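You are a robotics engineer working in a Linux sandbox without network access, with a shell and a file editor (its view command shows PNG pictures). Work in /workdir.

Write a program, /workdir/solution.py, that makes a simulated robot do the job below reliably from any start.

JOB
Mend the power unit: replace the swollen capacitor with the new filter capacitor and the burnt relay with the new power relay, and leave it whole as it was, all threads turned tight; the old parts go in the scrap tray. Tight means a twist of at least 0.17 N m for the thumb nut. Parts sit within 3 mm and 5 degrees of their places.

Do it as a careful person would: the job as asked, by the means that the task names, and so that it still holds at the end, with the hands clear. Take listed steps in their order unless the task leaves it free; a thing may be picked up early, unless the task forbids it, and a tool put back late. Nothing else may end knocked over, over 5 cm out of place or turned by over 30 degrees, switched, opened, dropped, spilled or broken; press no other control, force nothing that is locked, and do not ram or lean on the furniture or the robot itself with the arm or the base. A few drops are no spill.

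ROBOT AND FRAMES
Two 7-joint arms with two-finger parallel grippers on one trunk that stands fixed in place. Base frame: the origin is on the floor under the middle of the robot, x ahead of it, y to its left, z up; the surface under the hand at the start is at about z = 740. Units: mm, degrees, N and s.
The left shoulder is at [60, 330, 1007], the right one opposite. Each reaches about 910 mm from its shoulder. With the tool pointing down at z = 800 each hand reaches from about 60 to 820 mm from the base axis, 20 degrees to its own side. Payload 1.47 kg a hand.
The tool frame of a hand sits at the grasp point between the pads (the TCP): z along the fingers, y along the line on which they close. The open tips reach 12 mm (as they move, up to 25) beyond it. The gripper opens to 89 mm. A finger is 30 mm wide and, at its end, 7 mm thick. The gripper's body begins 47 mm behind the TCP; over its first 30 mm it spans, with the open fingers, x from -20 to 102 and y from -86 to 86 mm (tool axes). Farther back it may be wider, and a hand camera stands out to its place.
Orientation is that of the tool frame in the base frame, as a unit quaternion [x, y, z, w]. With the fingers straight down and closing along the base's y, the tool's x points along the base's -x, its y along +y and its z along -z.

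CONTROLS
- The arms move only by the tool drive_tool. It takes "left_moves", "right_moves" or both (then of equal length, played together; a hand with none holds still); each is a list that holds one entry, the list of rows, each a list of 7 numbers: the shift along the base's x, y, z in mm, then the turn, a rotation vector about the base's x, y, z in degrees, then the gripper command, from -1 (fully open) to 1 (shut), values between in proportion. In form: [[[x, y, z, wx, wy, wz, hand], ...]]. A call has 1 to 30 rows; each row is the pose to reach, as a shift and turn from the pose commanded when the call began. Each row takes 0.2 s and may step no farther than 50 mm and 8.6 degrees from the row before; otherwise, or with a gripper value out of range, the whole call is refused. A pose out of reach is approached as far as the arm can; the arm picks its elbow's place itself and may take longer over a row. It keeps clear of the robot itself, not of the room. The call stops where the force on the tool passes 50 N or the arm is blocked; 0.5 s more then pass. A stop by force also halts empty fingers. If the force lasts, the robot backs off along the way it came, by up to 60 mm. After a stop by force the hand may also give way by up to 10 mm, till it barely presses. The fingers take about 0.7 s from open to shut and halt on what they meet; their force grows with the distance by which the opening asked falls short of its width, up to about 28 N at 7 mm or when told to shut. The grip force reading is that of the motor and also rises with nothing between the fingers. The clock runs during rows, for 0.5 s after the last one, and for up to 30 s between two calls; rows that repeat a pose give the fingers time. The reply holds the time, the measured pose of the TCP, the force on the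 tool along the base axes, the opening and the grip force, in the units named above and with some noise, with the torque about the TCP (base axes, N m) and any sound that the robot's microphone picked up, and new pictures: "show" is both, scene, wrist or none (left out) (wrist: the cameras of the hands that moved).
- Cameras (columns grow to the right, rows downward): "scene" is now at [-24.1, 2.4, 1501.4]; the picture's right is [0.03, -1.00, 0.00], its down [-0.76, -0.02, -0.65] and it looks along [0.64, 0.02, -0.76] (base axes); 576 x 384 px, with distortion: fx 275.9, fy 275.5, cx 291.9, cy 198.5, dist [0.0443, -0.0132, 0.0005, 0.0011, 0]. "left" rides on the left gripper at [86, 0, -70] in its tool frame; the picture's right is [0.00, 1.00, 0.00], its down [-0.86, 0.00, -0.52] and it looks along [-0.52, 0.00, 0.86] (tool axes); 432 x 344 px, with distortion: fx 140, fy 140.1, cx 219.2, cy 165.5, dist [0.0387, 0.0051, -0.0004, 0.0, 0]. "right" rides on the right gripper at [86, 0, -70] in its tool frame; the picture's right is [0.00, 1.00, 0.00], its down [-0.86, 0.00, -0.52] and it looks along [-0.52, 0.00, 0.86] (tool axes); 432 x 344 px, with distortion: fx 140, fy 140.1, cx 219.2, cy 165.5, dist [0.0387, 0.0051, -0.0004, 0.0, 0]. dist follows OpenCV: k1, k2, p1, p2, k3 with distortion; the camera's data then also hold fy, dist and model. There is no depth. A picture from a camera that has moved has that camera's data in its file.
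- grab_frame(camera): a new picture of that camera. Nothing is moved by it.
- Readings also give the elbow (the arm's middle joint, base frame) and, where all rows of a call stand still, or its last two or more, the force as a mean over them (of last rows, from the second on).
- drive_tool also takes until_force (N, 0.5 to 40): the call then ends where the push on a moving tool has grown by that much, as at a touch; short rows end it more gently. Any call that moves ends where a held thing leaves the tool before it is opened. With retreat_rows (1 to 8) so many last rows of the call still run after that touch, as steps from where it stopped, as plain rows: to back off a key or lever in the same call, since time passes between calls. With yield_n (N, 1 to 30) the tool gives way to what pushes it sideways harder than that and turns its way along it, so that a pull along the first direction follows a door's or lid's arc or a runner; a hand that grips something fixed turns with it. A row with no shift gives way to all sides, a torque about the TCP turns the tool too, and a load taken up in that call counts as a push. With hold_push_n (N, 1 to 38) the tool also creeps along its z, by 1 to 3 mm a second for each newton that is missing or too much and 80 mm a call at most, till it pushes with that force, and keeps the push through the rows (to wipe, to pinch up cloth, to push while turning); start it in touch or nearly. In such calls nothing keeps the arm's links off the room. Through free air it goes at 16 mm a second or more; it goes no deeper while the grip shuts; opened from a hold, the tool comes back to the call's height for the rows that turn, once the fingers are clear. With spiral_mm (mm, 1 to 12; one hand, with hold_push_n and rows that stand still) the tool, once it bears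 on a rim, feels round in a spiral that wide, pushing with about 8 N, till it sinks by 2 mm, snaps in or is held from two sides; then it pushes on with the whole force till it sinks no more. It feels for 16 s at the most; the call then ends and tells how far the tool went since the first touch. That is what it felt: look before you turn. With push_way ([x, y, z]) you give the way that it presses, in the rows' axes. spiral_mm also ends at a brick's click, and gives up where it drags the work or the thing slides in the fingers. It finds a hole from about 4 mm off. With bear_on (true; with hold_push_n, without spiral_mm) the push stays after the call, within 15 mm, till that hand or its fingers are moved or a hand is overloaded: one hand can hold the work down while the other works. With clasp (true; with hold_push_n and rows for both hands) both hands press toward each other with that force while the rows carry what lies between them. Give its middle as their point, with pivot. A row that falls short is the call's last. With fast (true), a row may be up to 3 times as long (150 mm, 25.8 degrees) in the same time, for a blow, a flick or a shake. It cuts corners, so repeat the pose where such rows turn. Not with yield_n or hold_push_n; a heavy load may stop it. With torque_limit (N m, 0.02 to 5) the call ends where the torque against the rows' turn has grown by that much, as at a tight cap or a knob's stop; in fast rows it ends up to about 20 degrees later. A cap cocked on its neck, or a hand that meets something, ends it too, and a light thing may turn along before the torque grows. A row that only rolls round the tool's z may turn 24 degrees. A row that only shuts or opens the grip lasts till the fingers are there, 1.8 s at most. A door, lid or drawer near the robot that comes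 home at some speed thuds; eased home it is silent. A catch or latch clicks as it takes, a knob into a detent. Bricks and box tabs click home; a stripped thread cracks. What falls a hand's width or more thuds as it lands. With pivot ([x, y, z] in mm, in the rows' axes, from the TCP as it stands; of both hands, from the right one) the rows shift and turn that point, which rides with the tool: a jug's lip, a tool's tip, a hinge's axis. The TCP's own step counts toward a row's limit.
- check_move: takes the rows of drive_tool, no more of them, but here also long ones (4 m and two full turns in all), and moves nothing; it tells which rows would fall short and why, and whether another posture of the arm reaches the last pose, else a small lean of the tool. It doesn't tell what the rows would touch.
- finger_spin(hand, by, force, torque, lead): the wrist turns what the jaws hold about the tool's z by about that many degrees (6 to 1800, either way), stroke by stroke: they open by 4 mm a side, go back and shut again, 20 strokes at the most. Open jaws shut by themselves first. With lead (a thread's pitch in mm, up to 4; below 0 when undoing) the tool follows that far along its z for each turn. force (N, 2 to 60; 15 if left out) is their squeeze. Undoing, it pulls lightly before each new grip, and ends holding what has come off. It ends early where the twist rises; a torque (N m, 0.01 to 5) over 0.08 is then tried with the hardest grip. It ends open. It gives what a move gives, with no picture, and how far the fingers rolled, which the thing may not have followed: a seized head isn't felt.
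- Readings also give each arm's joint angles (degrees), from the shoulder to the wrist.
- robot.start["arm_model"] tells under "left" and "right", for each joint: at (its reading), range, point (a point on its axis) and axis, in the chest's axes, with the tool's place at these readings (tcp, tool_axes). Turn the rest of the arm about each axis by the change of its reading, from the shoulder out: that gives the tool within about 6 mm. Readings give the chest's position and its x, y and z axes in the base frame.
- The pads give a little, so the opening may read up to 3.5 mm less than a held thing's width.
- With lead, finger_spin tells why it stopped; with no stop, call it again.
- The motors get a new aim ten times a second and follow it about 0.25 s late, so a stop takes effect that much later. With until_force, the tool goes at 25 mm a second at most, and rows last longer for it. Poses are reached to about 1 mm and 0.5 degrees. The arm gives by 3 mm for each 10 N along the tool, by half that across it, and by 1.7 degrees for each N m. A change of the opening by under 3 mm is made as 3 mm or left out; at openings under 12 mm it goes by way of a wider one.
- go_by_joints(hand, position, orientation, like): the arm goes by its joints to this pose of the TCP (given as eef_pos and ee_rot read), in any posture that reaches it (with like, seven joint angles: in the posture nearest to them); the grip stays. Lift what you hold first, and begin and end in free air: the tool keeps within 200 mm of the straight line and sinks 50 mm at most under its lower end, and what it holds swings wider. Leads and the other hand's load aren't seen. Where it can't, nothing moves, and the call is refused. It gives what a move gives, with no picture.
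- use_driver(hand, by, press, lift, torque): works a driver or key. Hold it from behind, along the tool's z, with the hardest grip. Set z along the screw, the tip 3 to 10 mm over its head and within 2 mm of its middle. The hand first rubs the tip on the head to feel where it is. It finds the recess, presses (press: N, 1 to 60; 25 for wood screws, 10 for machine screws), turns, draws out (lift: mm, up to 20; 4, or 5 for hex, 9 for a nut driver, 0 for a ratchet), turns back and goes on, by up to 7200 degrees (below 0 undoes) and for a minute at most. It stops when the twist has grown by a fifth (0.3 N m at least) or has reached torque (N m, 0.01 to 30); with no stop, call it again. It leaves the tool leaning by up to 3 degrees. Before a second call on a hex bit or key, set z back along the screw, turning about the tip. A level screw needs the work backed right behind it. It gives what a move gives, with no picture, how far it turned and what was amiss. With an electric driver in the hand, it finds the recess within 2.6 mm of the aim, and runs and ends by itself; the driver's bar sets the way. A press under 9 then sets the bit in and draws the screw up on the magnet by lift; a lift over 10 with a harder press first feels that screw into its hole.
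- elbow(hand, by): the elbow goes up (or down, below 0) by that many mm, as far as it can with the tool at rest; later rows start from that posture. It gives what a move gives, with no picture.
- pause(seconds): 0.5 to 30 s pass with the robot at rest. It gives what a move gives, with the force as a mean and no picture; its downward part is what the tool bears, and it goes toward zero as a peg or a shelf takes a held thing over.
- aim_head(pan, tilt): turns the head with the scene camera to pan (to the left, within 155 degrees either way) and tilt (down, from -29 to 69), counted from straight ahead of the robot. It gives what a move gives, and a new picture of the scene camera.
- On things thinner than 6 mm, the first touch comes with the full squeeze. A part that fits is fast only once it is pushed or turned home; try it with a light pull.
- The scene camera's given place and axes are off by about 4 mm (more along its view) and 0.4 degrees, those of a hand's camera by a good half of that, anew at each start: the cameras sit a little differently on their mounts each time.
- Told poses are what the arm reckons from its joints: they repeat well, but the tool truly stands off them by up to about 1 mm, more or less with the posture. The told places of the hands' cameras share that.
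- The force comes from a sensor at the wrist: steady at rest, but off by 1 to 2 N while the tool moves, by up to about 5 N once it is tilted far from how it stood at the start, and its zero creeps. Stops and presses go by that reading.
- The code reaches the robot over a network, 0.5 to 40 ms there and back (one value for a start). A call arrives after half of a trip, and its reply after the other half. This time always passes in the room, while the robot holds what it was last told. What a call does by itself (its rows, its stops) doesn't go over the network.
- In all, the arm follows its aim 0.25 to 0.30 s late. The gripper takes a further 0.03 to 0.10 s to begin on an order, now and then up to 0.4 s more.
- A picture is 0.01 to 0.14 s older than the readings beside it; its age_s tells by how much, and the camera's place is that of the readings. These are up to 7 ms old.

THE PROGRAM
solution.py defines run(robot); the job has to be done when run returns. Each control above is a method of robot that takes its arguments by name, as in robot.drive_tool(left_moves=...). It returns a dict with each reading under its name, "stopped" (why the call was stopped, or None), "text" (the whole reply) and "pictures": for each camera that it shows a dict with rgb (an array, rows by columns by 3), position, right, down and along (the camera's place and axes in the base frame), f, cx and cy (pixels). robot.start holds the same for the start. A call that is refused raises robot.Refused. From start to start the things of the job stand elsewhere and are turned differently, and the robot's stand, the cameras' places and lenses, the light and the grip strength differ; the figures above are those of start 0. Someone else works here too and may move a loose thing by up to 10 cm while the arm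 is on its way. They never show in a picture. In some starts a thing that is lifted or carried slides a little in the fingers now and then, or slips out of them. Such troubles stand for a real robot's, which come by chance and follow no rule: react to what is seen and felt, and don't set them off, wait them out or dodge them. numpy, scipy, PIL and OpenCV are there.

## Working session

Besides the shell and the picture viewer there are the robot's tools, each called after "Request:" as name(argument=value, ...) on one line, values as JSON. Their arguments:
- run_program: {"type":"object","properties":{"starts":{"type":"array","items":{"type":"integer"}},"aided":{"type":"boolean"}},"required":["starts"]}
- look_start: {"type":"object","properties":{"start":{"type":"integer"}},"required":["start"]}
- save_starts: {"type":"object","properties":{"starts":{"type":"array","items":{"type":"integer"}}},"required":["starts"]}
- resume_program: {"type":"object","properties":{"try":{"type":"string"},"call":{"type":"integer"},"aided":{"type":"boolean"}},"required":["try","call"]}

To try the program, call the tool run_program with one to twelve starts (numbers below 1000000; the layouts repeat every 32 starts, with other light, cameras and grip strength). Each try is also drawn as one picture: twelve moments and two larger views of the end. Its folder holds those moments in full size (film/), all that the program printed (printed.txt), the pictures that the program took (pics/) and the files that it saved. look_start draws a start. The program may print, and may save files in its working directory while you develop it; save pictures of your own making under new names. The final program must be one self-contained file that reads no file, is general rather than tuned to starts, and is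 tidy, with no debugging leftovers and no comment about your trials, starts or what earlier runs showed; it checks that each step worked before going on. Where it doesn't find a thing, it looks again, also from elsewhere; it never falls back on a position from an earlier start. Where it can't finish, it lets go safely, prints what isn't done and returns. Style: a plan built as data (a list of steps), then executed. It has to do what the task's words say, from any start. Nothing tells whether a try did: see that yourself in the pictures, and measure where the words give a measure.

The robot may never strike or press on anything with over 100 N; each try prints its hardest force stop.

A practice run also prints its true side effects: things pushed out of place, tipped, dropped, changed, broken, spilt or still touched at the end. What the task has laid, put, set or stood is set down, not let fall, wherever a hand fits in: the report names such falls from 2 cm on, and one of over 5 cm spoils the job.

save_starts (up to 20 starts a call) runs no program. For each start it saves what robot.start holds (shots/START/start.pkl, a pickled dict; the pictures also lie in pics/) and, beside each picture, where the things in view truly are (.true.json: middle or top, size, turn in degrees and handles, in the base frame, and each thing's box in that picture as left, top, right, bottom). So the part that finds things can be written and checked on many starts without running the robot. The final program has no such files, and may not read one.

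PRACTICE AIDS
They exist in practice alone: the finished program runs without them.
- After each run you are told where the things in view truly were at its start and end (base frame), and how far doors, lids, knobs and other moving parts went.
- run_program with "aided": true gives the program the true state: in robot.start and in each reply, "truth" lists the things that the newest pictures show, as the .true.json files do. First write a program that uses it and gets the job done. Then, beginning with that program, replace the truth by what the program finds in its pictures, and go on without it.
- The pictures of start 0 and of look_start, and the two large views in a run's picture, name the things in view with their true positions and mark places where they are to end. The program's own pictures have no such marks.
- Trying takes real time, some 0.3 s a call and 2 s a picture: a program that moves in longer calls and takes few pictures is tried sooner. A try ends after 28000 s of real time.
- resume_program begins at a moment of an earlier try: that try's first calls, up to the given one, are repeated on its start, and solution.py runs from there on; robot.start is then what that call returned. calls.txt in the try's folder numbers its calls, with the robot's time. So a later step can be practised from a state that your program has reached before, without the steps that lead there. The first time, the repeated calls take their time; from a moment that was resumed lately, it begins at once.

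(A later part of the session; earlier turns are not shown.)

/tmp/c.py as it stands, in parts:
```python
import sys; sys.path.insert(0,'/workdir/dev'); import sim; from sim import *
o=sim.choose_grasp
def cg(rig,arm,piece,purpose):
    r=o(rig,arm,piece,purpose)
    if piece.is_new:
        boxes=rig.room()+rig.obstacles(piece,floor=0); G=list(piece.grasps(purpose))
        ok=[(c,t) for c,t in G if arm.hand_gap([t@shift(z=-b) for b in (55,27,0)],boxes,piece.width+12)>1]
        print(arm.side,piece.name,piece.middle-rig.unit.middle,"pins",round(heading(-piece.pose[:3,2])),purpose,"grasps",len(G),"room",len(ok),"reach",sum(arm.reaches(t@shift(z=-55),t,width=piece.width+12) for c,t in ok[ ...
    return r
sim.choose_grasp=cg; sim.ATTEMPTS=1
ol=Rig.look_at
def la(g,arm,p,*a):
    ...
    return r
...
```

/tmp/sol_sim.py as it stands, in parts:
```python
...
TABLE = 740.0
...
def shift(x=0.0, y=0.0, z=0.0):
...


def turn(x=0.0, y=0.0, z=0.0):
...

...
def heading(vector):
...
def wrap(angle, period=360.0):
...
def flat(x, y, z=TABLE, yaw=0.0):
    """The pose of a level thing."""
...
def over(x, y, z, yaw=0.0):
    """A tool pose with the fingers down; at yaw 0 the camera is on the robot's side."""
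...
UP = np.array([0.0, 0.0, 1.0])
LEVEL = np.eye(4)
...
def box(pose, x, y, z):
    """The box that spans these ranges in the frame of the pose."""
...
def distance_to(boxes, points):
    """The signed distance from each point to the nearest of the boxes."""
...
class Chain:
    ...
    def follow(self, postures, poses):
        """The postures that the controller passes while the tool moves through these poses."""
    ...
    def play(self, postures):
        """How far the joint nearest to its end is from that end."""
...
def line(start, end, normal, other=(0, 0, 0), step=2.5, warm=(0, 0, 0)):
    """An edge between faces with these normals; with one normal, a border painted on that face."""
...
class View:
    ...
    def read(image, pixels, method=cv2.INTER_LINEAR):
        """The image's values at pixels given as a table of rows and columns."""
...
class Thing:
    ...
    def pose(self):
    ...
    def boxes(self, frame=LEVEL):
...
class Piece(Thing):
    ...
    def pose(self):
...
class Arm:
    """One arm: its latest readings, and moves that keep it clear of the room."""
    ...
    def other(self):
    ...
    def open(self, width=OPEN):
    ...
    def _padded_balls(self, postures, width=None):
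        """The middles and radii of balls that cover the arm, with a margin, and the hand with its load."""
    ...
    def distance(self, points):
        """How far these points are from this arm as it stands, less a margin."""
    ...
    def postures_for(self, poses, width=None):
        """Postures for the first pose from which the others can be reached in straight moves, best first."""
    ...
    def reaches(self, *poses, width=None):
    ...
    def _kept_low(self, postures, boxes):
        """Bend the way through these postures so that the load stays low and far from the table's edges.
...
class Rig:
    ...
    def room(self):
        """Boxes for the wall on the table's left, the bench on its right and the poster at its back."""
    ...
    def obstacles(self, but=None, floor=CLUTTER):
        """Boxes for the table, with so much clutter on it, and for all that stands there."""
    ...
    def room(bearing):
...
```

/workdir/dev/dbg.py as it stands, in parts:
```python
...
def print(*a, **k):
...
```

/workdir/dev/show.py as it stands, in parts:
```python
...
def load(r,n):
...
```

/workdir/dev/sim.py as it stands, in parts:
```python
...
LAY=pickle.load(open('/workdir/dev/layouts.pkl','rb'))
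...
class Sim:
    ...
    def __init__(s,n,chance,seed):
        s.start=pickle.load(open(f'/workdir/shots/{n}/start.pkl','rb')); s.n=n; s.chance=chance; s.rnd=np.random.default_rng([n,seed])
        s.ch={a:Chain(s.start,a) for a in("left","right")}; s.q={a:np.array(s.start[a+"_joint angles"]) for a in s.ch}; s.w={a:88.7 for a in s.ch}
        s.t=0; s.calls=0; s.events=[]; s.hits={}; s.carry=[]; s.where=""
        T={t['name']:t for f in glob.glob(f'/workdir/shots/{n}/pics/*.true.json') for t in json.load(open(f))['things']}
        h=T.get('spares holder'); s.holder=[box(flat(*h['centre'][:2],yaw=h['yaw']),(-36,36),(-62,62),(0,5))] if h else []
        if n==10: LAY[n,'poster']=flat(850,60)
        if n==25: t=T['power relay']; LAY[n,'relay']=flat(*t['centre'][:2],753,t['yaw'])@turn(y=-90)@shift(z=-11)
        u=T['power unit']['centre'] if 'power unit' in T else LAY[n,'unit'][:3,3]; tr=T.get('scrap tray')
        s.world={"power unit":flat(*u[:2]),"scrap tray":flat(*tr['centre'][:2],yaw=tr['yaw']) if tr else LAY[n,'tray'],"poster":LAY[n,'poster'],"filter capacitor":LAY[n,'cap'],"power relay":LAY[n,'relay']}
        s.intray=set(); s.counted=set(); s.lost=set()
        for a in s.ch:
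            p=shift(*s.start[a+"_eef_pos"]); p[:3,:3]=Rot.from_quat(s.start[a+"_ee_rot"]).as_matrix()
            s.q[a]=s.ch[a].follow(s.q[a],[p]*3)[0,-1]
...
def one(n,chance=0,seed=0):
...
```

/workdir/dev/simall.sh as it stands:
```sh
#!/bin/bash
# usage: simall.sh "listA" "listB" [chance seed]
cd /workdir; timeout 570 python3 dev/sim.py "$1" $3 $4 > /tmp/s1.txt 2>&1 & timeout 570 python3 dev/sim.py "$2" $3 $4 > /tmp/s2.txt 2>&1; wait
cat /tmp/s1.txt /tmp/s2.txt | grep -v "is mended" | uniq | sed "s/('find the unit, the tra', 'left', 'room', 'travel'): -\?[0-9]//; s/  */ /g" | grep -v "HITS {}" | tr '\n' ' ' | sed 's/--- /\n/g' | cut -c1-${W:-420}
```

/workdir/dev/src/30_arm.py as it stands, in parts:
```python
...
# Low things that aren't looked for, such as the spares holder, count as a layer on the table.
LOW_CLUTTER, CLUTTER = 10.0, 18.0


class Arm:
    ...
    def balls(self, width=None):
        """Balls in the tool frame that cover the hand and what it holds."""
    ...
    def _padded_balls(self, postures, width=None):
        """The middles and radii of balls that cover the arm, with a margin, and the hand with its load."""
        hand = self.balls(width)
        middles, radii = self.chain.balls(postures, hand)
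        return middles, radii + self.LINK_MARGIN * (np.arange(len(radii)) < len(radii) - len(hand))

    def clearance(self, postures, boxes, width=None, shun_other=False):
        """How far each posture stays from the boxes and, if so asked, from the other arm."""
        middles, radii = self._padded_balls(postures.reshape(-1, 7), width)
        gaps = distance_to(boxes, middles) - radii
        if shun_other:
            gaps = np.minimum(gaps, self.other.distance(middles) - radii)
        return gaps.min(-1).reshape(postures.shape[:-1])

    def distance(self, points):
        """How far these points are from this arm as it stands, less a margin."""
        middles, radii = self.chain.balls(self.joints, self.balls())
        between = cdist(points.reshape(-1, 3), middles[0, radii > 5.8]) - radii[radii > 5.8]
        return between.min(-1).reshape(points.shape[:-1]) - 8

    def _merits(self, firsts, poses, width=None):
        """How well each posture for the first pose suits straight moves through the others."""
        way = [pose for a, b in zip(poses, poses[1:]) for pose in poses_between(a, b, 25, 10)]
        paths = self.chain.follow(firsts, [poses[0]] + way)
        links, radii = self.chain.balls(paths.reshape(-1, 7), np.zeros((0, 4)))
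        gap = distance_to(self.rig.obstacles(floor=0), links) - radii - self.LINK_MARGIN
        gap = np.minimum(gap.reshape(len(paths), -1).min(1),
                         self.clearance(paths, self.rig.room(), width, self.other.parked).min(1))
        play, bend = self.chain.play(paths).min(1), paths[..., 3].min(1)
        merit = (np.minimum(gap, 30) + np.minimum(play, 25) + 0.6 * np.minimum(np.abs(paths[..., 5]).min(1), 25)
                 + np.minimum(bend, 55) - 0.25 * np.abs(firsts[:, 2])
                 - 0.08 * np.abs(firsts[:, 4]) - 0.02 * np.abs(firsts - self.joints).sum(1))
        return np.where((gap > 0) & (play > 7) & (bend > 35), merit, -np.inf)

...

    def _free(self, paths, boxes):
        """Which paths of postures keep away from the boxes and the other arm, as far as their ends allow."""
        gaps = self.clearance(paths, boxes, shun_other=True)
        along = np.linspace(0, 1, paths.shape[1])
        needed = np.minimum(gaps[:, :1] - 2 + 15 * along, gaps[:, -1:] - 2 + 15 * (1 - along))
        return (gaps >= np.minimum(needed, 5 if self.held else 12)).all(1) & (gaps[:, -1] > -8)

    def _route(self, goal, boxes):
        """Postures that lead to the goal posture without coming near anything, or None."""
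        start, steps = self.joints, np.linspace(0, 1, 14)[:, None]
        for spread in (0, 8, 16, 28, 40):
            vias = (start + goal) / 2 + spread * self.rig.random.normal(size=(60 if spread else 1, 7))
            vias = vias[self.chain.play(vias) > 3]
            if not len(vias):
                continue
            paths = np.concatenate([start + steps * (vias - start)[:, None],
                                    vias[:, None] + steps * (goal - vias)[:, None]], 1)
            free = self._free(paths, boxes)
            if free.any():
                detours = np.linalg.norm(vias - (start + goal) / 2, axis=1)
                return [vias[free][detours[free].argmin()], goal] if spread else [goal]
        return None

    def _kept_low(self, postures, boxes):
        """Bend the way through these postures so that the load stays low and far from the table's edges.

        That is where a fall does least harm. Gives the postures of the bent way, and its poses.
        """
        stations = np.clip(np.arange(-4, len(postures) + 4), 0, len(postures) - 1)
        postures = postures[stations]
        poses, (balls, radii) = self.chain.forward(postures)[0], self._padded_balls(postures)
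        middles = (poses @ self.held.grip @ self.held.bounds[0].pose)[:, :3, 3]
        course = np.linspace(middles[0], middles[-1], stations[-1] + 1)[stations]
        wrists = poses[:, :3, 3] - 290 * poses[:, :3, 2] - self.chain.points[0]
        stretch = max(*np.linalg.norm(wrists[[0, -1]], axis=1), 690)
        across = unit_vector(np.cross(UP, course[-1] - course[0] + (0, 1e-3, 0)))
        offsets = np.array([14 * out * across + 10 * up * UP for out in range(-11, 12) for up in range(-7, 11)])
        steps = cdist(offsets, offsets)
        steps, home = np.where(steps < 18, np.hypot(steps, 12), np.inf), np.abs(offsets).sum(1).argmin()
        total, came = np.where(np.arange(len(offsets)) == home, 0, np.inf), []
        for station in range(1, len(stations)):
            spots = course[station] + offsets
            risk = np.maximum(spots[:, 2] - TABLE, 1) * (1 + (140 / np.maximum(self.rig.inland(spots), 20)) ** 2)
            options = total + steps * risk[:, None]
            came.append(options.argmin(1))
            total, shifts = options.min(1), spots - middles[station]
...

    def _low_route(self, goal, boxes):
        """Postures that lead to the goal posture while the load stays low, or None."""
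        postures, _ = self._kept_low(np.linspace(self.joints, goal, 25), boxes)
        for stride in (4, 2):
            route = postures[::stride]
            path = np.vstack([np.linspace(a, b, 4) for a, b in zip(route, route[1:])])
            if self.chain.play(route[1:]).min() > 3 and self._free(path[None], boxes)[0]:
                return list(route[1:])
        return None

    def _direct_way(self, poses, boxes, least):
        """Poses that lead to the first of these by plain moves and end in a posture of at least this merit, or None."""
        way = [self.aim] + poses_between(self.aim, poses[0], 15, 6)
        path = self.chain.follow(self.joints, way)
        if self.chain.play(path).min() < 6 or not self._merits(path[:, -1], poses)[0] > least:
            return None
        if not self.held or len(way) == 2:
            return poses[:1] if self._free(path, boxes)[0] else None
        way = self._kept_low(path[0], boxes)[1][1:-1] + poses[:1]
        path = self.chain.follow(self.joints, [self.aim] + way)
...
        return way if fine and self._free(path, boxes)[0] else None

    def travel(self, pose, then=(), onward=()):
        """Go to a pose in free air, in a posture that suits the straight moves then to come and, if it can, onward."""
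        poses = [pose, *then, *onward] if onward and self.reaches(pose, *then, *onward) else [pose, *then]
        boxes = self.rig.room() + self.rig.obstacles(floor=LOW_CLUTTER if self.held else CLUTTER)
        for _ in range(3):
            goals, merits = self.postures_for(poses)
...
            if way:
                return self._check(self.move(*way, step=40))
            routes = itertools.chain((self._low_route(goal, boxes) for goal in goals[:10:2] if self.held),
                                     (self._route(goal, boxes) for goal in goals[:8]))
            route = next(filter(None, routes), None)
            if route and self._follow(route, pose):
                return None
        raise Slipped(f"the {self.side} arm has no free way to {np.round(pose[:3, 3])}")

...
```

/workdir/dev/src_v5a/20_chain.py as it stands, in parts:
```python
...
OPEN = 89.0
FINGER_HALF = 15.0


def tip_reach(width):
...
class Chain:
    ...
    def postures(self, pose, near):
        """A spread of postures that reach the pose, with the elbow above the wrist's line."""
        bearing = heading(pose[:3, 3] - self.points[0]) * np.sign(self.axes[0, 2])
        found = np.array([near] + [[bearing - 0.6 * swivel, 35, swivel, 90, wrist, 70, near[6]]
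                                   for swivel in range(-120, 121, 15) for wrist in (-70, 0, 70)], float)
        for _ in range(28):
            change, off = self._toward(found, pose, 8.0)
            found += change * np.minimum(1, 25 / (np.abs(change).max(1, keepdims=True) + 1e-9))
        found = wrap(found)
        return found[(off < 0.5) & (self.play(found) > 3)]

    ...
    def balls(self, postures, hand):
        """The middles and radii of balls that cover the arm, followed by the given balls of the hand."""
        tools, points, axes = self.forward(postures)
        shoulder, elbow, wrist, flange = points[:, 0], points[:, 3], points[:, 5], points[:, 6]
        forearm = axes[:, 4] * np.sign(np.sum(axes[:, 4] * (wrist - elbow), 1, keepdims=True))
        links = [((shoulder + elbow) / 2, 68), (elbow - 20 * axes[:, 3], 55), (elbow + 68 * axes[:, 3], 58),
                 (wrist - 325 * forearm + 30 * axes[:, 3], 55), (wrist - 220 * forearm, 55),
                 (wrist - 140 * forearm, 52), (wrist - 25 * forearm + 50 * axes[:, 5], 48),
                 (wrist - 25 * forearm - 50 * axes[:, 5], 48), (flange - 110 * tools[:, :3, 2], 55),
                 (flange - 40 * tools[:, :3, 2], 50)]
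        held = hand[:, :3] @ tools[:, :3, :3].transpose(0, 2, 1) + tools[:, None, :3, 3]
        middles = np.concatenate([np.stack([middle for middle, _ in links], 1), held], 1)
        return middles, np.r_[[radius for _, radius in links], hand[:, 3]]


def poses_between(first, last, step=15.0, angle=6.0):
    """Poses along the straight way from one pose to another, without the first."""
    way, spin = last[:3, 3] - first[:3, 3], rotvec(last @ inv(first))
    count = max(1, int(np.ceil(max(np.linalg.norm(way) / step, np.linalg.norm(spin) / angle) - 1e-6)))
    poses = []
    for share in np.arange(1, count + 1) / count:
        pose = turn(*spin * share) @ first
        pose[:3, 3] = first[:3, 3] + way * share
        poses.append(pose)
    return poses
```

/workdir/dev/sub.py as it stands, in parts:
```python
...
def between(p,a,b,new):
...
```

```bash
cd /workdir; python3 - <<'E'
s=open('dev/sim.py').read()
i=s.index("        if n==25:"); j=s.index("\n",i)
s=s[:i]+"""        for k,nm,z,h in (('cap','filter capacitor',755,14),('relay','power relay',753,11)):
            t=T[nm]; yaw=t['yaw']
            if k=='cap' and abs(wrap(heading(-LAY[n,k][:3,2])-yaw))>40: yaw=heading(-LAY[n,k][:3,2])
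            LAY[n,k]=flat(*t['centre'][:2],z,yaw)@turn(y=-90)@shift(z=-h)"""+s[j:]
open('dev/sim.py','w').write(s)
E
python3 /tmp/c.py "[10,24,25,26]" | cut -c1-200
```

```text
--- start 10 seed 0
left filter capacitor [-14. 126.   0.] pins -13 use grasps 21 room 0 reach 0 -> None
left filter capacitor [-14. 126.   0.] pins -13 tip grasps 0 room 0 reach 0 -> None
left filter capacitor [-14. 126.   0.] pins -13 move grasps 294 room 11 reach 11 -> [-14. -14. -11.]
left filter capacitor [-14. 126.   0.] pins -13 use grasps 21 room 0 reach 0 -> None
left filter capacitor [-14. 126.   0.] pins -13 tip grasps 0 room 0 reach 0 -> None
left filter capacitor [-14. 126.   0.] pins -13 move grasps 294 room 11 reach 11 -> [-14. -14. -11.]
left filter capacitor [-140.  170.   -0.] pins 180 use grasps 21 room 9 reach 9 -> [ 0. -0. -0.]
left filter capacitor [-140.  170.   -0.] pins 180 use grasps 21 room 9 reach 9 -> [ 0. -0. -0.]
left power relay [-128.   64.   -2.] pins 126 use grasps 15 room 9 reach 9 -> [  0.  -0. -54.]
left power relay [-128.   64.   -2.] pins 126 use grasps 15 room 9 reach 9 -> [  0.  -0. -54.]
The power unit is mended.
   calls 366 looks 34 t 552 cpu 30 carried 2931 mean h 66 max h 139 least inland 85 risk 0.46
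   laid filter ca:move [-140.  170.]; offer [120.  30.  75.]; offer [100.  30.  55.]
--- start 24 seed 0
left filter capacitor [ 30. 120.   0.] pins 21 use grasps 21 room 2 reach 1 -> [ -14.  -20. -159.]
left filter capacitor [ 30. 120.   0.] pins 21 use grasps 21 room 2 reach 1 -> [ -14.  -20. -159.]
left power relay [-159.   69.   -2.] pins -106 use grasps 15 room 9 reach 9 -> [ 0.  0. 74.]
left power relay [-159.   69.   -2.] pins -106 use grasps 15 room 9 reach 9 -> [ 0.  0. 74.]
The power unit is mended.
   calls 325 looks 31 t 505 cpu 25 carried 2787 mean h 69 max h 139 least inland 63 risk 0.62
   offer [120.  90.  75.]; offer [100.  90.  55.]
--- start 25 seed 0
left filter capacitor [-123.  206.    0.] pins 19 use grasps 21 room 9 reach 9 -> [   0.   -0. -161.]
left filter capacitor [-123.  206.    0.] pins 19 use grasps 21 room 9 reach 9 -> [   0.   -0. -161.]
left power relay [149. 153.  -2.] pins 27 use grasps 15 room 0 reach 0 -> None
left power relay [149. 153.  -2.] pins 27 tip grasps 0 room 0 reach 0 -> None
left power relay [149. 153.  -2.] pins 27 move grasps 210 room 0 reach 0 -> None
no view right [814. 233. 753.]
plug in the power relay: neither hand can get at the power relay
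Can't plug in the power relay: 1 attempts went wrong.
Not done: plug in the power relay; put the guard back; screw the thumb nut tight; take the hands clear
   calls 197 looks 18 t 318 cpu 16 carried 1654 mean h 69 max h 139 least inland 55 risk 0.33
   offer [100.  90.  55.]; drag power relay
   HITS {('find the unit, the tra', 'left', 'room', 'travel'): -1}
--- start 26 seed 0
left filter capacitor [ 32. 123.   0.] pins 34 use grasps 21 room 9 reach 8 -> [   0.   -0. -146.]
left filter capacitor [ 32. 123.   0.] pins 34 use grasps 21 room 9 reach 8 -> [   0.   -0. -146.]
left power relay [184. 176.  -2.] pins 149 use grasps 15 room 9 reach 7 -> [ -3. -12. -31.]
left power relay [184. 176.  -2.] pins 149 use grasps 15 room 9 reach 7 -> [ -3. -12. -31.]
The power unit is mended.
   calls 302 looks 30 t 449 cpu 22 carried 3092 mean h 64 max h 136 least inland 85 risk 0.43
   offer [100.  90.  75.]; offer [120.  30.  75.]
```

```bash
cd /workdir; python3 - <<'E'
import cv2,numpy as np,pickle
a=cv2.imread('shots/25/pics/000_left.png'); b=cv2.imread('shots/25/pics/000_scene.png')
a=cv2.resize(a[0:220,60:380],None,fx=2.5,fy=2.5,interpolation=cv2.INTER_CUBIC); b=cv2.resize(b[130:350,130:400],None,fx=2.5,fy=2.5,interpolation=cv2.INTER_CUBIC)
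cv2.imwrite('v/m.png',np.hstack([a,b]))
L=pickle.load(open('dev/layouts.pkl','rb')); print(L[25,'poster'].round(2))
E
```

```text
[[ 9.9000e-01 -1.1000e-01 -0.0000e+00  8.2331e+02]
 [ 1.1000e-01  9.9000e-01  0.0000e+00  5.1640e+01]
 [ 0.0000e+00 -0.0000e+00  1.0000e+00  7.4000e+02]
 [ 0.0000e+00  0.0000e+00  0.0000e+00  1.0000e+00]]
```

View /workdir/v/m.png

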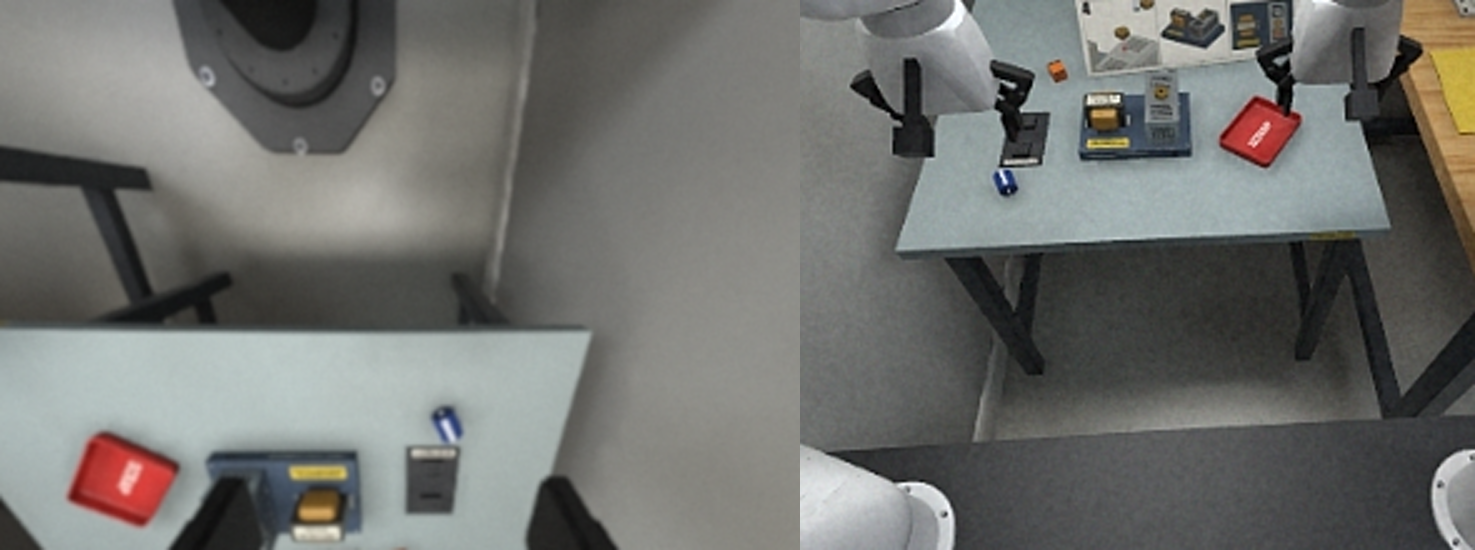

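```bash
cd /workdir; python3 - <<'E'
s=open('dev/sim.py').read()
s=s.replace("        if n==10:","        if n==25: LAY[n,'poster']=flat(832,-30,yaw=6)\n        if n==10:")
open('dev/sim.py','w').write(s)
E
cat > /tmp/a.py <<'E'
import sys; sys.path.insert(0,'/workdir/dev'); import sim; from sim import *
def named(g):
    B={"table":[box(LEVEL,*g.table,(700,TABLE+10))],"room":g.room()}
    B.update({t.name:t.boxes() for t in g.things if not t.holder and t.boxes()}); return B
def worst(arm,q):
    m,r=arm._padded_balls(np.atleast_2d(q)); G={k:(distance_to(b,m)-r)[0] for k,b in named(arm.rig).items()}; G['other']=(arm.other.distance(m)-r)[0]
    k=min(G,key=lambda k:G[k].min()); return "%s ball%d %.0f"%(k,G[k].argmin(),G[k].min())
o=Arm._route
def rt(s,goal,boxes):
    if s.held:
        print(s.rig.robot.where,[f.name for f in traceback.extract_stack()][-6:-3]); print("from",s.joints,worst(s,s.joints),"to",goal,worst(s,goal))
        P,_=s._kept_low(np.linspace(s.joints,goal,25),boxes)
        for q,p in list(zip(P,_))[::3]: print("      ",q,worst(s,q),(p@s.held.grip)[:3,3]-s.rig.unit.pose[:3,3])
        raise SystemExit
    return o(s,goal,boxes)
Arm._route=rt
for n in eval(sys.argv[1]):
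    try: one(n)
    except SystemExit: pass
E
python3 /tmp/a.py "[3,8,13,19,26,28]" | cut -c1-200
```

```text
--- start 3 seed 0
plug in the filter cap ['plug', '__init__', 'approach']
from [  81.   28.  -42.  142. -166.   55.  -92.] table ball61 28 to [ 33.  44.  -1.  79. -21.  37.  47.] power unit ball64 13
       [  81.   28.  -42.  142. -166.   55.  -92.] table ball61 28 [-114.  -97.   69.]
       [  76.   30.  -43.  144. -172.   59.  -87.] table ball61 18 [ -99. -136.   59.]
       [  73.   32.  -39.  141. -161.   59.  -73.] table ball61 14 [ -71. -162.   66.]
       [  70.   32.  -34.  134. -140.   55.  -57.] scrap tray ball12 21 [ -45. -168.   89.]
       [  66.   30.  -29.  126. -119.   50.  -44.] table ball12 14 [ -24. -167.  113.]
       [ 60.  33. -23. 115. -98.  48. -29.] table ball12 16 [  -6. -166.  111.]
       [ 53.  36. -17. 104. -79.  46. -14.] burnt relay ball12 18 [  10. -164.  101.]
       [ 45.  39. -12.  95. -62.  43.   3.] power unit ball12 18 [  25. -157.   77.]
       [ 37.  43.  -8.  88. -45.  37.  21.] burnt relay ball36 17 [  40. -146.   46.]
       [ 29.  44.  -3.  84. -27.  33.  37.] power unit ball77 17 [  51. -118.   44.]
       [ 30.  44.  -1.  81. -21.  34.  45.] power unit ball77 15 [ 41. -74.  59.]
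--- start 8 seed 0
The power unit is mended.
   calls 334 looks 30 t 487 cpu 24 carried 2653 mean h 71 max h 139 least inland 85 risk 0.55
   offer [100.  90.  55.]; offer [100.  90.  55.]
--- start 13 seed 0
screw the thumb nut ti ['screw_on', '__init__', 'approach']
from [  20.    9.   -3.  140.    1.   31. -164.] table ball65 9 to [ -18.   49.   60.   87.  -44.   70. -131.] power unit ball69 12
       [  20.    9.   -3.  140.    1.   31. -164.] table ball65 9 [-155.   80.   20.]
       [  16.   11.   -5.  136.    2.   34. -170.] table ball65 19 [-128.  112.   30.]
       [  10.   17.   -1.  126.   -2.   39. -172.] table ball66 16 [-89. 134.  27.]
       [   2.   25.    6.  113.   -8.   46. -173.] table ball66 16 [-45. 148.  27.]
       [  -5.   33.   13.  102.  -15.   53. -172.] power unit ball36 15 [ -8. 154.  28.]
       [ -10.   37.   22.   93.  -21.   60. -169.] power unit ball36 15 [ 13. 141.  48.]
       [ -13.   41.   30.   86.  -27.   66. -166.] power unit ball35 21 [ 33. 125.  58.]
       [ -16.   46.   38.   80.  -32.   70. -161.] power unit ball24 20 [ 50. 106.  71.]
       [ -18.   47.   47.   80.  -37.   72. -153.] power unit ball64 15 [45. 60. 89.]
       [ -19.   50.   56.   81.  -42.   72. -141.] guard ball14 23 [ 38.  11. 100.]
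       [ -19.   50.   60.   84.  -44.   71. -134.] power unit ball24 15 [ 18. -26. 103.]
--- start 19 seed 0
screw the thumb nut ti ['screw_on', '__init__', 'approach']
from [ -42.   14.   47.  139.  -19.   33. -160.] table ball64 9 to [ -18.   49.   61.   87.  -44.   70. -131.] power unit ball69 12
       [ -42.   14.   47.  139.  -19.   33. -160.] table ball64 9 [-140.  155.   20.]
       [ -42.   18.   45.  132.  -21.   37. -162.] room ball2 0 [-105.  179.   30.]
       [ -39.   26.   42.  122.  -26.   41. -161.] room ball2 -18 [-62. 184.  27.]
       [ -36.   33.   43.  113.  -30.   46. -160.] room ball2 -23 [-30. 168.  27.]
       [ -33.   40.   43.  103.  -33.   51. -159.] room ball2 -24 [  7. 157.  28.]
       [ -29.   46.   44.   94.  -36.   56. -158.] room ball2 -19 [ 39. 141.  28.]
       [ -26.   49.   46.   88.  -38.   60. -156.] room ball2 -8 [ 57. 116.  38.]
       [ -24.   52.   49.   83.  -41.   64. -152.] room ball2 6 [66. 85. 49.]
       [ -21.   54.   52.   79.  -43.   67. -147.] power unit ball24 17 [66. 47. 62.]
       [ -18.   53.   57.   77.  -44.   73. -140.] guard ball19 16 [52.  0. 97.]
       [ -18.   51.   59.   82.  -45.   72. -134.] power unit ball24 17 [ 23. -32. 103.]
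--- start 26 seed 0
The power unit is mended.
   calls 302 looks 30 t 449 cpu 21 carried 3092 mean h 64 max h 136 least inland 85 risk 0.43
   offer [100.  90.  75.]; offer [120.  30.  75.]
--- start 28 seed 0
The power unit is mended.
   calls 322 looks 31 t 492 cpu 23 carried 2675 mean h 71 max h 139 least inland 55 risk 0.55
   offer [100.  90.  55.]; offer [120. -30.  75.]
   HITS {('find the unit, the tra', 'left', 'room', 'travel'): -3}
```

```bash
cd /workdir; cat > /tmp/e.py <<'E'
import sys; sys.path.insert(0,'/workdir/dev'); from sub import *
sub('30_arm.py',('def _kept_low(self, postures, boxes):','def _kept_low(self, postures, boxes, sway):'),
('''so that the load stays low and far from the table's edges.

        That is where a fall does least harm. Gives the postures of the bent way, and its poses.''',
'''so that the load stays low and far from the table's edges.

        That is where a fall does least harm. The way sways aside by so many steps at most.
        Gives the postures of the bent way, and its poses.'''),
('''        offsets = np.array([14 * out * across + 10 * up * UP for out in range(-11, 12) for up in range(-7, 11)])
''','''        offsets = np.array([14 * out * across + 10 * up * UP for out in range(-sway, sway + 1) for up in range(-7, 11)])
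'''),
('''    def _low_route(self, goal, boxes):''','''    def _low_route(self, goal, boxes, sway):'''),
('self._kept_low(np.linspace(self.joints, goal, 25), boxes)','self._kept_low(np.linspace(self.joints, goal, 25), boxes, sway)'),
('''        way = self._kept_low(path[0], boxes)[1][1:-1] + poses[:1]
        path = self.chain.follow(self.joints, [self.aim] + way)
        fine = self.chain.play(path).min() > 6 and np.isfinite(self._merits(path[:, -1], poses)[0])
        return way if fine and self._free(path, boxes)[0] else None
''','''        for sway in SWAYS:
            way = self._kept_low(path[0], boxes, sway)[1][1:-1] + poses[:1]
            bent = self.chain.follow(self.joints, [self.aim] + way)
            if self.chain.play(bent).min() > 6 and self._free(bent, boxes)[0] and self._merits(bent[:, -1], poses) > least:
                return way
        return None
'''),
('''(self._low_route(goal, boxes) for goal in goals[:10:2] if self.held)''','''(self._low_route(goal, boxes, sway) for goal in goals[:12:3] for sway in SWAYS
                                      if self.held)'''),
('LOW_CLUTTER, CLUTTER = 10.0, 18.0\n','LOW_CLUTTER, CLUTTER = 10.0, 18.0\nSWAYS = (8, 3, 0)\n'))
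E
python3 /tmp/e.py; W=300 dev/simall.sh "range(0,16)" "range(16,32)" | sed 's/ seed 0 //; s/looks [0-9]* //'
```

```text
start 0 calls 309 t 468 cpu 18 carried 2754 mean h 67 max h 141 least inland 85 risk 0.40  offer [120. 90. 55.]; offer [120. 30. 55.] 
start 1 calls 309 t 466 cpu 18 carried 2662 mean h 70 max h 139 least inland 85 risk 0.51  offer [120. 30. 75.]; offer [120. 30. 75.] 
start 2 calls 333 t 497 cpu 20 carried 2755 mean h 68 max h 139 least inland 84 risk 0.44  offer [120. 90. 55.]; offer [120. 90. 55.] 
start 3 calls 327 t 510 cpu 26 carried 3147 mean h 78 max h 137 least inland 83 risk 0.95  offer [100. -90. 75.]; offer [100. -90. 75.] 
start 4 calls 310 t 483 cpu 18 carried 2880 mean h 68 max h 139 least inland 81 risk 0.55  offer [100. 30. 55.]; offer [100. 30. 55.] 
start 5 calls 347 t 528 cpu 29 carried 3278 mean h 75 max h 167 least inland 85 risk 1.07  offer [100. -90. 75.]; HIGHROUTE plug in the filter cap right; laid power rel:move [100. 170.]; offer [100. -90. 75.] 
start 6 calls 325 t 493 cpu 21 carried 2753 mean h 69 max h 139 least inland 55 risk 0.63  offer [120. -30. 75.]; offer [100. 90. 55.] 
start 7 calls 320 t 480 cpu 24 carried 3016 mean h 69 max h 139 least inland 85 risk 0.52  offer [100. 30. 75.]; offer [120. 30. 75.] 
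start 8 calls 317 t 477 cpu 19 carried 2617 mean h 72 max h 139 least inland 85 risk 0.59  offer [100. 90. 55.]; offer [100. 90. 55.] 
start 9 calls 313 t 490 cpu 24 carried 2892 mean h 73 max h 141 least inland 26 risk 0.76  offer [120. 90. 75.]; offer [100. 30. 75.] 
start 10 calls 343 t 532 cpu 23 carried 2877 mean h 67 max h 139 least inland 85 risk 0.49  laid filter ca:move [-140. 170.]; offer [120. 30. 75.]; offer [100. 30. 55.] 
start 11 calls 316 t 485 cpu 19 carried 2787 mean h 70 max h 139 least inland 44 risk 0.62  offer [100. 30. 55.]; offer2 [100. 90. 55.]; offer [100. 30. 55.] 
start 12 calls 320 t 473 cpu 19 carried 2725 mean h 69 max h 139 least inland 85 risk 0.52  offer [100. 90. 55.]; offer [100. 90. 55.] 
start 13 calls 320 t 485 cpu 24 carried 3117 mean h 66 max h 139 least inland 58 risk 0.47  laid filter ca:move [ 55. 200.]; offer [100. -30. 55.]; offer [120. 90. 55.] 
start 14 calls 293 t 448 cpu 18 carried 2870 mean h 68 max h 139 least inland 84 risk 0.51  offer [100. 30. 55.]; offer [100. 30. 55.] 
start 15 calls 314 t 476 cpu 19 carried 2710 mean h 68 max h 139 least inland 85 risk 0.50  offer [100. 90. 55.]; offer [100. 90. 55.] 
start 16 calls 378 t 529 cpu 24 carried 3201 mean h 72 max h 139 least inland 70 risk 0.67  offer [120. -30. 55.]; laid power rel:move [-140. 35.]; offer [120. -30. 55.] 
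start 17 calls 343 t 502 cpu 19 carried 3232 mean h 68 max h 139 least inland 85 risk 0.58  offer [100. 30. 55.]; offer [100. 30. 55.] 
start 18 calls 318 t 484 cpu 20 carried 2981 mean h 66 max h 139 least inland 85 risk 0.47  offer [100. 30. 55.]; offer [100. 30. 55.] 
start 19 calls 344 t 539 cpu 25 carried 3008 mean h 73 max h 146 least inland 85 risk 0.63  laid filter ca:move [-140. 35.]; offer [120. -30. 75.]; offer [120. 30. 55.] 
start 20 calls 327 t 479 cpu 20 carried 3085 mean h 66 max h 136 least inland 85 risk 0.49  offer [100. 90. 75.]; offer2 [120. 90. 75.]; offer [120. 30. 75.] 
start 21 calls 315 t 469 cpu 20 carried 3222 mean h 70 max h 139 least inland 85 risk 0.54  offer [120. 90. 75.]; offer2 [120. 90. 55.]; offer [100. 30. 75.] 
start 22 calls 343 t 516 cpu 32 carried 3538 mean h 77 max h 180 least inland 39 risk 0.89  laid filter ca:move [-125. 5.]; offer [100. 30. 55.]; HIGHROUTE plug in the filter cap right; offer [100. 30. 55.]  HITS {, ('plug in the filter cap', 'right', 'power unit', 'travel'): -10, (
start 23 calls 306 t 466 cpu 18 carried 3105 mean h 67 max h 139 least inland 85 risk 0.54  offer [100. 30. 55.]; offer [100. 30. 55.] 
start 24 calls 325 t 505 cpu 21 carried 2787 mean h 69 max h 139 least inland 63 risk 0.62  offer [120. 90. 75.]; offer [100. 90. 55.] 
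start 25 calls 337 t 528 cpu 24 carried 3095 mean h 69 max h 139 least inland 55 risk 0.68  offer [100. 90. 55.]; laid power rel:move [-125. -10.]; offer [100. 90. 55.] 
start 26 calls 302 t 449 cpu 18 carried 3092 mean h 64 max h 136 least inland 85 risk 0.43  offer [100. 90. 75.]; offer [120. 30. 75.] 
start 27 calls 337 t 495 cpu 22 carried 3050 mean h 72 max h 139 least inland 85 risk 0.70  offer [120. -30. 100.]; offer [100. -90. 75.] 
start 28 calls 322 t 492 cpu 21 carried 2675 mean h 71 max h 139 least inland 55 risk 0.55  offer [100. 90. 55.]; offer [120. -30. 75.] 
start 29 calls 340 t 508 cpu 22 carried 3222 mean h 66 max h 139 least inland 54 risk 0.56  offer [120. -30. 75.]; laid power rel:move [-140. 25.]; offer [120. -30. 75.] 
start 30 calls 317 t 497 cpu 19 carried 2778 mean h 71 max h 139 least inland 70 risk 0.61  offer [100. 30. 55.]; offer [120. 90. 55.] 
start 31 calls 331 t 492 cpu 22 carried 3043 mean h 70 max h 137 least inland 85 risk 0.73  offer [100. -90. 75.]; offer [100. -90. 75.] 
```

```bash
cd /workdir; grep -A4 "start 22" /tmp/s2.txt | cut -c1-400; sed -i 's/s._kept_low(np.linspace(s.joints,goal,25),boxes)/s._kept_low(np.linspace(s.joints,goal,25),boxes,3)/' /tmp/a.py; python3 /tmp/a.py "[5,22]" | cut -c1-200
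```

```text
--- start 22 seed 0
The power unit is mended.
   calls 343 looks 34 t 516 cpu 32 carried 3538 mean h 77 max h 180 least inland 39 risk 0.89
   laid filter ca:move [-125.    5.]; offer [100.  30.  55.]; HIGHROUTE plug in the filter cap right; offer [100.  30.  55.]
   HITS {('find the unit, the tra', 'left', 'room', 'travel'): -6, ('plug in the filter cap', 'right', 'power unit', 'travel'): -10, ('plug in the filter cap', 'right', 'burnt relay', 'travel'): -9}
--- start 5 seed 0
plug in the filter cap ['plug', '__init__', 'approach']
from [  40.   37.  -16.  143.  161.   96. -162.] table ball11 0 to [ 32.  44.   0.  79. -22.  38.  48.] power unit ball64 13
       [  40.   37.  -16.  143.  161.   96. -162.] table ball11 0 [-114.  -92.   69.]
       [  40.   33.  -17.  144.  161.   94. -161.] table ball11 20 [-114.  -92.   89.]
       [  35.   35.  -21.  134.  137.   91. -138.] table ball8 13 [-108.  -81.   87.]
       [  29.   43.  -21.  113.  110.   89. -104.] room ball8 20 [-105.  -54.   81.]
       [ 24.  51. -19.  87.  87.  91. -70.] burnt relay ball49 17 [-93. -47.  85.]
       [ 20.  62. -12.  55.  66.  94. -38.] burnt relay ball49 17 [-80. -35.  93.]
       [175. 118. 175. 181. 175. 178. 175.] room ball0 237 [-53. -55.  81.]
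       [175. 118. 175. 181. 175. 178. 175.] room ball0 237 [-17. -90.  52.]
       [26. 61. -3. 47.  7. 72.  9.] power unit ball77 8 [ 11. -98.  44.]
       [ 28.  47.   0.  76. -13.  42.  34.] power unit ball77 15 [ 37. -90.  52.]
       [ 30.  44.   0.  81. -22.  34.  46.] power unit ball77 15 [ 41. -74.  59.]
--- start 22 seed 0
plug in the filter cap ['plug', '__init__', 'approach']
from [102.  60. -61. 106.  86.  24.  99.] other ball3 -4 to [ 36.  51.  -0.  67. -21.  43.  49.] power unit ball64 13
       [102.  60. -61. 106.  86.  24.  99.] other ball3 -4 [-116.   21.   45.]
       [101.  62. -60. 103.  85.  24. 101.] other ball3 1 [-111.   34.   35.]
       [ 95.  59. -58.  99.  73.  29.  97.] other ball3 -9 [-100.   29.   36.]
       [ 86.  55. -54.  92.  57.  37.  91.] other ball3 1 [-83.  21.  46.]
       [ 75.  53. -46.  83.  44.  43.  83.] power unit ball76 14 [-67.  13.  51.]
       [ 64.  52. -37.  74.  32.  49.  75.] burnt relay ball49 11 [-50.   4.  62.]
       [ 55.  52. -28.  66.  21.  54.  67.] burnt relay ball70 12 [-31.  -5.  76.]
       [ 48.  50. -18.  63.   9.  56.  58.] power unit ball70 12 [-16. -24. 102.]
       [42. 49. -9. 62. -2. 54. 51.] power unit ball76 17 [  3. -36. 116.]
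       [ 38.  49.  -2.  65. -16.  48.  48.] power unit ball64 13 [ 24. -45. 101.]
       [ 36.  51.   0.  67. -21.  44.  49.] power unit ball64 13 [ 31. -48.  74.]
```

```bash
cd /workdir; cat > /tmp/e.py <<'E'
import sys; sys.path.insert(0,'/workdir/dev'); from sub import *
between('30_arm.py','    def clearance(self','    def distance(self','''    def _gaps(self, paths, boxes, width=None, shun_other=True):
        """How far the links and the hand stay from the boxes and the other arm, for each posture of these paths."""
        middles, radii = self._padded_balls(paths.reshape(-1, 7), width)
        gaps = np.minimum(distance_to(boxes, middles), self.other.distance(middles) if shun_other else 1e4) - radii
        return np.minimum.reduceat(gaps, [0, LINKS], 1).reshape(*paths.shape[:2], 2)

''')
sub('30_arm.py',('return middles, radii + self.LINK_MARGIN * (np.arange(len(radii)) < len(radii) - len(hand))','return middles, radii + self.LINK_MARGIN * (np.arange(len(radii)) < LINKS)'),
('''        hand = self.balls(width)
        middles, radii = self.chain.balls(postures, hand)
        return middles, radii +''','''        middles, radii = self.chain.balls(postures, self.balls(width))
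        return middles, radii +'''),
('''        links, radii = self.chain.balls(paths.reshape(-1, 7), np.zeros((0, 4)))
        gap = distance_to(self.rig.obstacles(floor=0), links) - radii - self.LINK_MARGIN
        gap = np.minimum(gap.reshape(len(paths), -1).min(1),
                         self.clearance(paths, self.rig.room(), width, self.other.parked).min(1))
''','''        middles, radii = self._padded_balls(paths.reshape(-1, 7))
        gap = distance_to(self.rig.obstacles(floor=0), middles[:, :LINKS]) - radii[:LINKS]
        gap = np.minimum(gap.reshape(len(paths), -1).min(1),
                         self._gaps(paths, self.rig.room(), width, self.other.parked).min((1, 2)))
'''))
between('30_arm.py','    def _free(self','    def _kept_low','''    def _free(self, paths, boxes):
        """Which paths of postures keep away from the boxes and the other arm, as far as their ends allow."""
        gaps, along = self._gaps(paths, boxes), np.linspace(0, 1, paths.shape[1])[:, None]
        needed = np.minimum(gaps[:, :1] - 2 + 15 * along, gaps[:, -1:] - 2 + 15 * (1 - along))
        needed = np.minimum(needed, (-8, 5) if self.held else (8, 12))
        return (gaps >= needed).all((1, 2)) & (gaps[:, -1] > -8).all(1)

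    def _route(self, goal, boxes):
        """Postures that lead to the goal posture without coming near anything, or None."""
        start, halfway = self.joints, (self.joints + goal) / 2

        def paths(vias, count):
            return np.concatenate([np.linspace(start, vias, count), np.linspace(vias, goal, count)]).swapaxes(0, 1)

        for spread in (0, 8, 16, 28, 40):
            vias = halfway + spread * self.rig.random.normal(size=(60 if spread else 1, 7))
            vias = vias[self._free(paths(vias, 10), boxes) & (self.chain.play(vias) > 3)]
            for via in sorted(vias, key=lambda each: np.linalg.norm(each - halfway)):
                if self._free(paths(via[None], 60), boxes)[0]:
                    return [via, goal] if spread else [goal]
        return None

''')
sub('20_chain.py',('FINGER_HALF = 15.0\n','FINGER_HALF = 15.0\nLINKS = 10\n'),('cover the arm, followed by the given balls of the hand."""','cover the arm: LINKS of them, then the given ones of the hand."""'))
E
python3 /tmp/e.py; W=300 dev/simall.sh "range(0,16)" "range(16,32)" | sed 's/ seed 0 //; s/looks [0-9]* //' | grep "HI\|way\|reach\|Trace\|Can't"; grep -c mended /tmp/s1.txt /tmp/s2.txt
```

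```text
start 3 calls 321 t 501 cpu 29 carried 3516 mean h 87 max h 233 least inland 83 risk 1.40  offer [100. -90. 75.]; HIGHROUTE plug in the filter cap right; offer [100. -90. 75.] 
start 5 calls 339 t 521 cpu 26 carried 3607 mean h 93 max h 310 least inland 85 risk 1.58  offer [100. -90. 75.]; HIGHROUTE plug in the filter cap right; laid power rel:move [100. 170.]; offer [100. -90. 75.] 
/tmp/s1.txt:16
/tmp/s2.txt:16
```

```bash
cd /workdir; cat > /tmp/e.py <<'E'
import sys; sys.path.insert(0,'/workdir/dev'); from sub import *
sub('20_chain.py',('return found[(off < 0.5) & (self.play(found) > 3)]','return found[(off < 0.5) & (self.play(found) > 3) & (np.abs(found[:, 4]) < 125)]'),
("with the elbow above the wrist's line.","with the elbow above the wrist's line and the forearm not turned over."))
E
python3 /tmp/e.py; W=300 dev/simall.sh "range(0,16)" "range(16,32)" | sed 's/ seed 0 //; s/looks [0-9]* //' > /tmp/o.txt;  grep "HI\|way\|reach\|Trace\|Can't\|start [35] " /tmp/o.txt; grep -c mended /tmp/s1.txt /tmp/s2.txt; grep -o "risk [0-9.]*" /tmp/o.txt | tr -d 'risk\n'
```

```text
start 3 calls 318 t 496 cpu 21 carried 3256 mean h 70 max h 137 least inland 83 risk 0.75  offer [120. -30. 100.]; offer [120. -30. 100.] 
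start 4plug in the filter capacitor: the right arm has no free way to [540. 105. 850.]  calls 306 t 471 cpu 30 carried 2861 mean h 69 max h 139 least inland 81 risk 0.55  offer [120. 90. 75.]; offer [120. 90. 75.]; offer [120. -30. 100.] 
start 5 calls 328 t 504 cpu 20 carried 3186 mean h 68 max h 137 least inland 85 risk 0.70  offer [120. -30. 100.]; laid power rel:move [100. 170.]; offer [120. -30. 100.] 
start 21 calls 303 t 451 cpu 20 carried 3570 mean h 111 max h 436 least inland 85 risk 1.42  offer [100. 30. 75.]; HIGHROUTE plug in the filter cap right; offer [100. 30. 75.] 
start 22plug in the filter capacitor: the right arm has no free way to [507. 99. 828.]  calls 342 t 516 cpu 23 carried 3462 mean h 67 max h 139 least inland 39 risk 0.67  laid filter ca:move [-125. 5.]; offer [120. 90. 75.]; offer2 [100. 30. 55.]; offer [120. -30. 75.]; offer2 [120.
/tmp/s1.txt:16
/tmp/s2.txt:16
 0.41 0.52 0.44 0.75 0.55 0.70 0.61 0.46 0.57 0.66 0.48 0.59 0.59 0.49 0.57 0.61 0.64 0.46 0.50 0.63 0.43 1.42 0.67 0.44 0.62 0.62 0.45 0.69 0.54 0.56 0.55 0.71
```

```bash
cd /workdir; python3 /tmp/a.py "[21]" | cut -c1-200; cat > /tmp/b.py <<'E'
exec(open('/tmp/a.py').read().split("o=Arm._route")[0])
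o=Arm.travel
def tv(s,pose,then=(),onward=()):
    try: o(s,pose,then,onward)
    except Slipped as e:
        print(e,"now",s.joints,worst(s,s.joints), "n then",len(then),len(onward), s.reaches(pose,*then,*onward))
        goals,m=s.postures_for([pose,*then]); print(len(goals))
        for q,x in list(zip(goals,m))[:30:4]: print("  ",q,round(x),worst(s,q))
        raise SystemExit
Arm.travel=tv
for n in eval(sys.argv[1]):
    try: one(n)
    except SystemExit: pass
E
python3 /tmp/b.py "[4,22]" | cut -c1-200
```

```text
--- start 21 seed 0
plug in the filter cap ['plug', '__init__', 'approach']
from [  17.   41.   22.  106.  104.   44. -106.] guard ball63 22 to [  8.  73.  74.  65. -92.  76.  74.] power unit ball67 13
       [  17.   41.   22.  106.  104.   44. -106.] guard ball63 22 [-130.   21.   65.]
       [  18.   42.   22.  106.  104.   45. -107.] guard ball9 13 [-130.   21.   55.]
       [ 11.  45.  22. 100.  80.  54. -88.] guard ball11 16 [-130.  -11.   67.]
       [  8.  56.  26.  79.  51.  69. -62.] burnt relay ball61 15 [-119.  -35.   79.]
       [ 12.  73.  34.  43.  25.  89. -38.] power unit ball61 25 [-102.  -47.   98.]
       [175. 118. 175. 181. 175. 178. 175.] room ball0 187 [-82. -57.  81.]
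       [175. 118. 175. 181. 175. 178. 175.] room ball0 187 [-61. -67.  61.]
       [175. 118. 175. 181. 175. 178. 175.] room ball0 187 [-39. -74.  41.]
       [  8.  69.  65.  57. -57.  77.  29.] power unit ball24 -3 [-16. -80.  61.]
       [  0.  68.  74.  73. -82.  75.  65.] power unit ball14 15 [ 10. -83.  84.]
       [  8.  71.  75.  66. -91.  77.  74.] power unit ball67 13 [ 30. -51.  92.]
--- start 4 seed 0
the right arm has no free way to [540. 105. 850.] now [ 76.  37. -44. 112. 117.  45. -91.] other ball44 13 n then 1 1 False
5
   [-11.  94.  87. 118.  23. -66. -39.] 88 other ball14 17
   [-11. 102.  92. 117.  22. -69. -48.] 57 room ball1 8
--- start 22 seed 0
the right arm has no free way to [507.  99. 828.] now [  18.  -16.   -2.  118.   -0.   78. -163.] room ball24 193 n then 1 1 False
0
```

```bash
cd /workdir; cat > /tmp/e.py <<'E'
import sys; sys.path.insert(0,'/workdir/dev'); from sub import *
between('30_arm.py','    def _direct_way','    def travel','''    def _direct_way(self, poses, winding, boxes, least):
        """Poses that lead to the first of these by plain moves and end in a posture of at least this merit, or None.

        On top of the shortest turn, the hand rolls by the winding on its way.
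        """
        way = [self.aim] + poses_between(self.aim, poses[0], 15, 6, 60 if winding else 1)
        way = [pose @ turn(z=roll) for pose, roll in zip(way, np.linspace(0, winding, len(way)))]
        path = self.chain.follow(self.joints, way)
        if self.chain.play(path).min() < 6 or not self._merits(path[:, -1], poses) > least:
            return None
        if not self.held or len(way) == 2:
            return (way[1:] if winding else poses[:1]) if self._free(path, boxes)[0] else None
        for sway in SWAYS:
            way = self._kept_low(path[0, ::2 if winding else 1], boxes, sway)[1][1:-1] + poses[:1]
            bent = self.chain.follow(self.joints, [self.aim] + way)
            if self.chain.play(bent).min() > 6 and self._free(bent, boxes) and self._merits(bent[:, -1], poses) > least:
                return way
        return None

''')
sub('30_arm.py',('''            way = self._direct_way(poses, boxes, max(merits, default=-1e3) - (60 if self.held else 14))
''','''            least = max(merits, default=-1e3) - (60 if self.held else 14)
            ways = (self._direct_way(poses, winding, boxes, least) for winding in (0, 360, -360)[:3 if self.held else 1])
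            way = next(filter(None, ways), None)
'''),('return (way[1:] if winding else poses[:1]) if self._free(path, boxes)[0] else None','return poses[:1] if self._free(path, boxes)[0] else None'))
sub('20_chain.py',('def poses_between(first, last, step=15.0, angle=6.0):','def poses_between(first, last, step=15.0, angle=6.0, least=1):'),('count = max(1, int(np.ceil(max(np.linalg.norm(way)','count = max(least, int(np.ceil(max(np.linalg.norm(way)'))
E
python3 /tmp/e.py; W=300 dev/simall.sh "range(0,16)" "range(16,32)" | sed 's/ seed 0 //; s/looks [0-9]* //' > /tmp/o.txt;  grep "HI\|way\|reach\|Trace\|Can't\|start [35] " /tmp/o.txt; grep -c mended /tmp/s1.txt /tmp/s2.txt; grep -o "risk [0-9.]*" /tmp/o.txt | tr -d 'risk\n'; grep -o "calls [0-9.]*" /tmp/o.txt | tr -d 'cals\n'
```

```text
start 3 calls 294 t 495 cpu 21 carried 3249 mean h 69 max h 137 least inland 83 risk 0.75  offer [120. -30. 100.]; offer [120. -30. 100.] 
start 5 calls 309 t 502 cpu 22 carried 3227 mean h 68 max h 137 least inland 85 risk 0.71  offer [120. -30. 100.]; laid power rel:move [100. 170.]; offer [120. -30. 100.] 
start 21 calls 303 t 451 cpu 21 carried 3570 mean h 111 max h 436 least inland 85 risk 1.42  offer [100. 30. 75.]; HIGHROUTE plug in the filter cap right; offer [100. 30. 75.] 
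start 22plug in the filter capacitor: the right arm has no free way to [508. 159. 829.]  calls 340 t 525 cpu 23 carried 3202 mean h 65 max h 139 least inland 39 risk 0.55  laid filter ca:move [-125. 5.]; offer [120. 90. 75.]; offer2 [100. 90. 55.]; offer [120. -30. 75.]; offer [120.
/tmp/s1.txt:16
/tmp/s2.txt:16
 0.42 0.52 0.42 0.75 0.54 0.71 0.62 0.47 0.57 0.65 0.48 0.59 0.59 0.49 0.57 0.61 0.55 0.51 0.50 0.62 0.43 1.42 0.55 0.44 0.64 0.63 0.45 0.71 0.51 0.53 0.57 0.73 297 306 324 294 301 309 310 311 302 283 350 307 305 324 287 299 338 325 318 348 306 303 340 296 308 332 301 303 293 320 307 305
```

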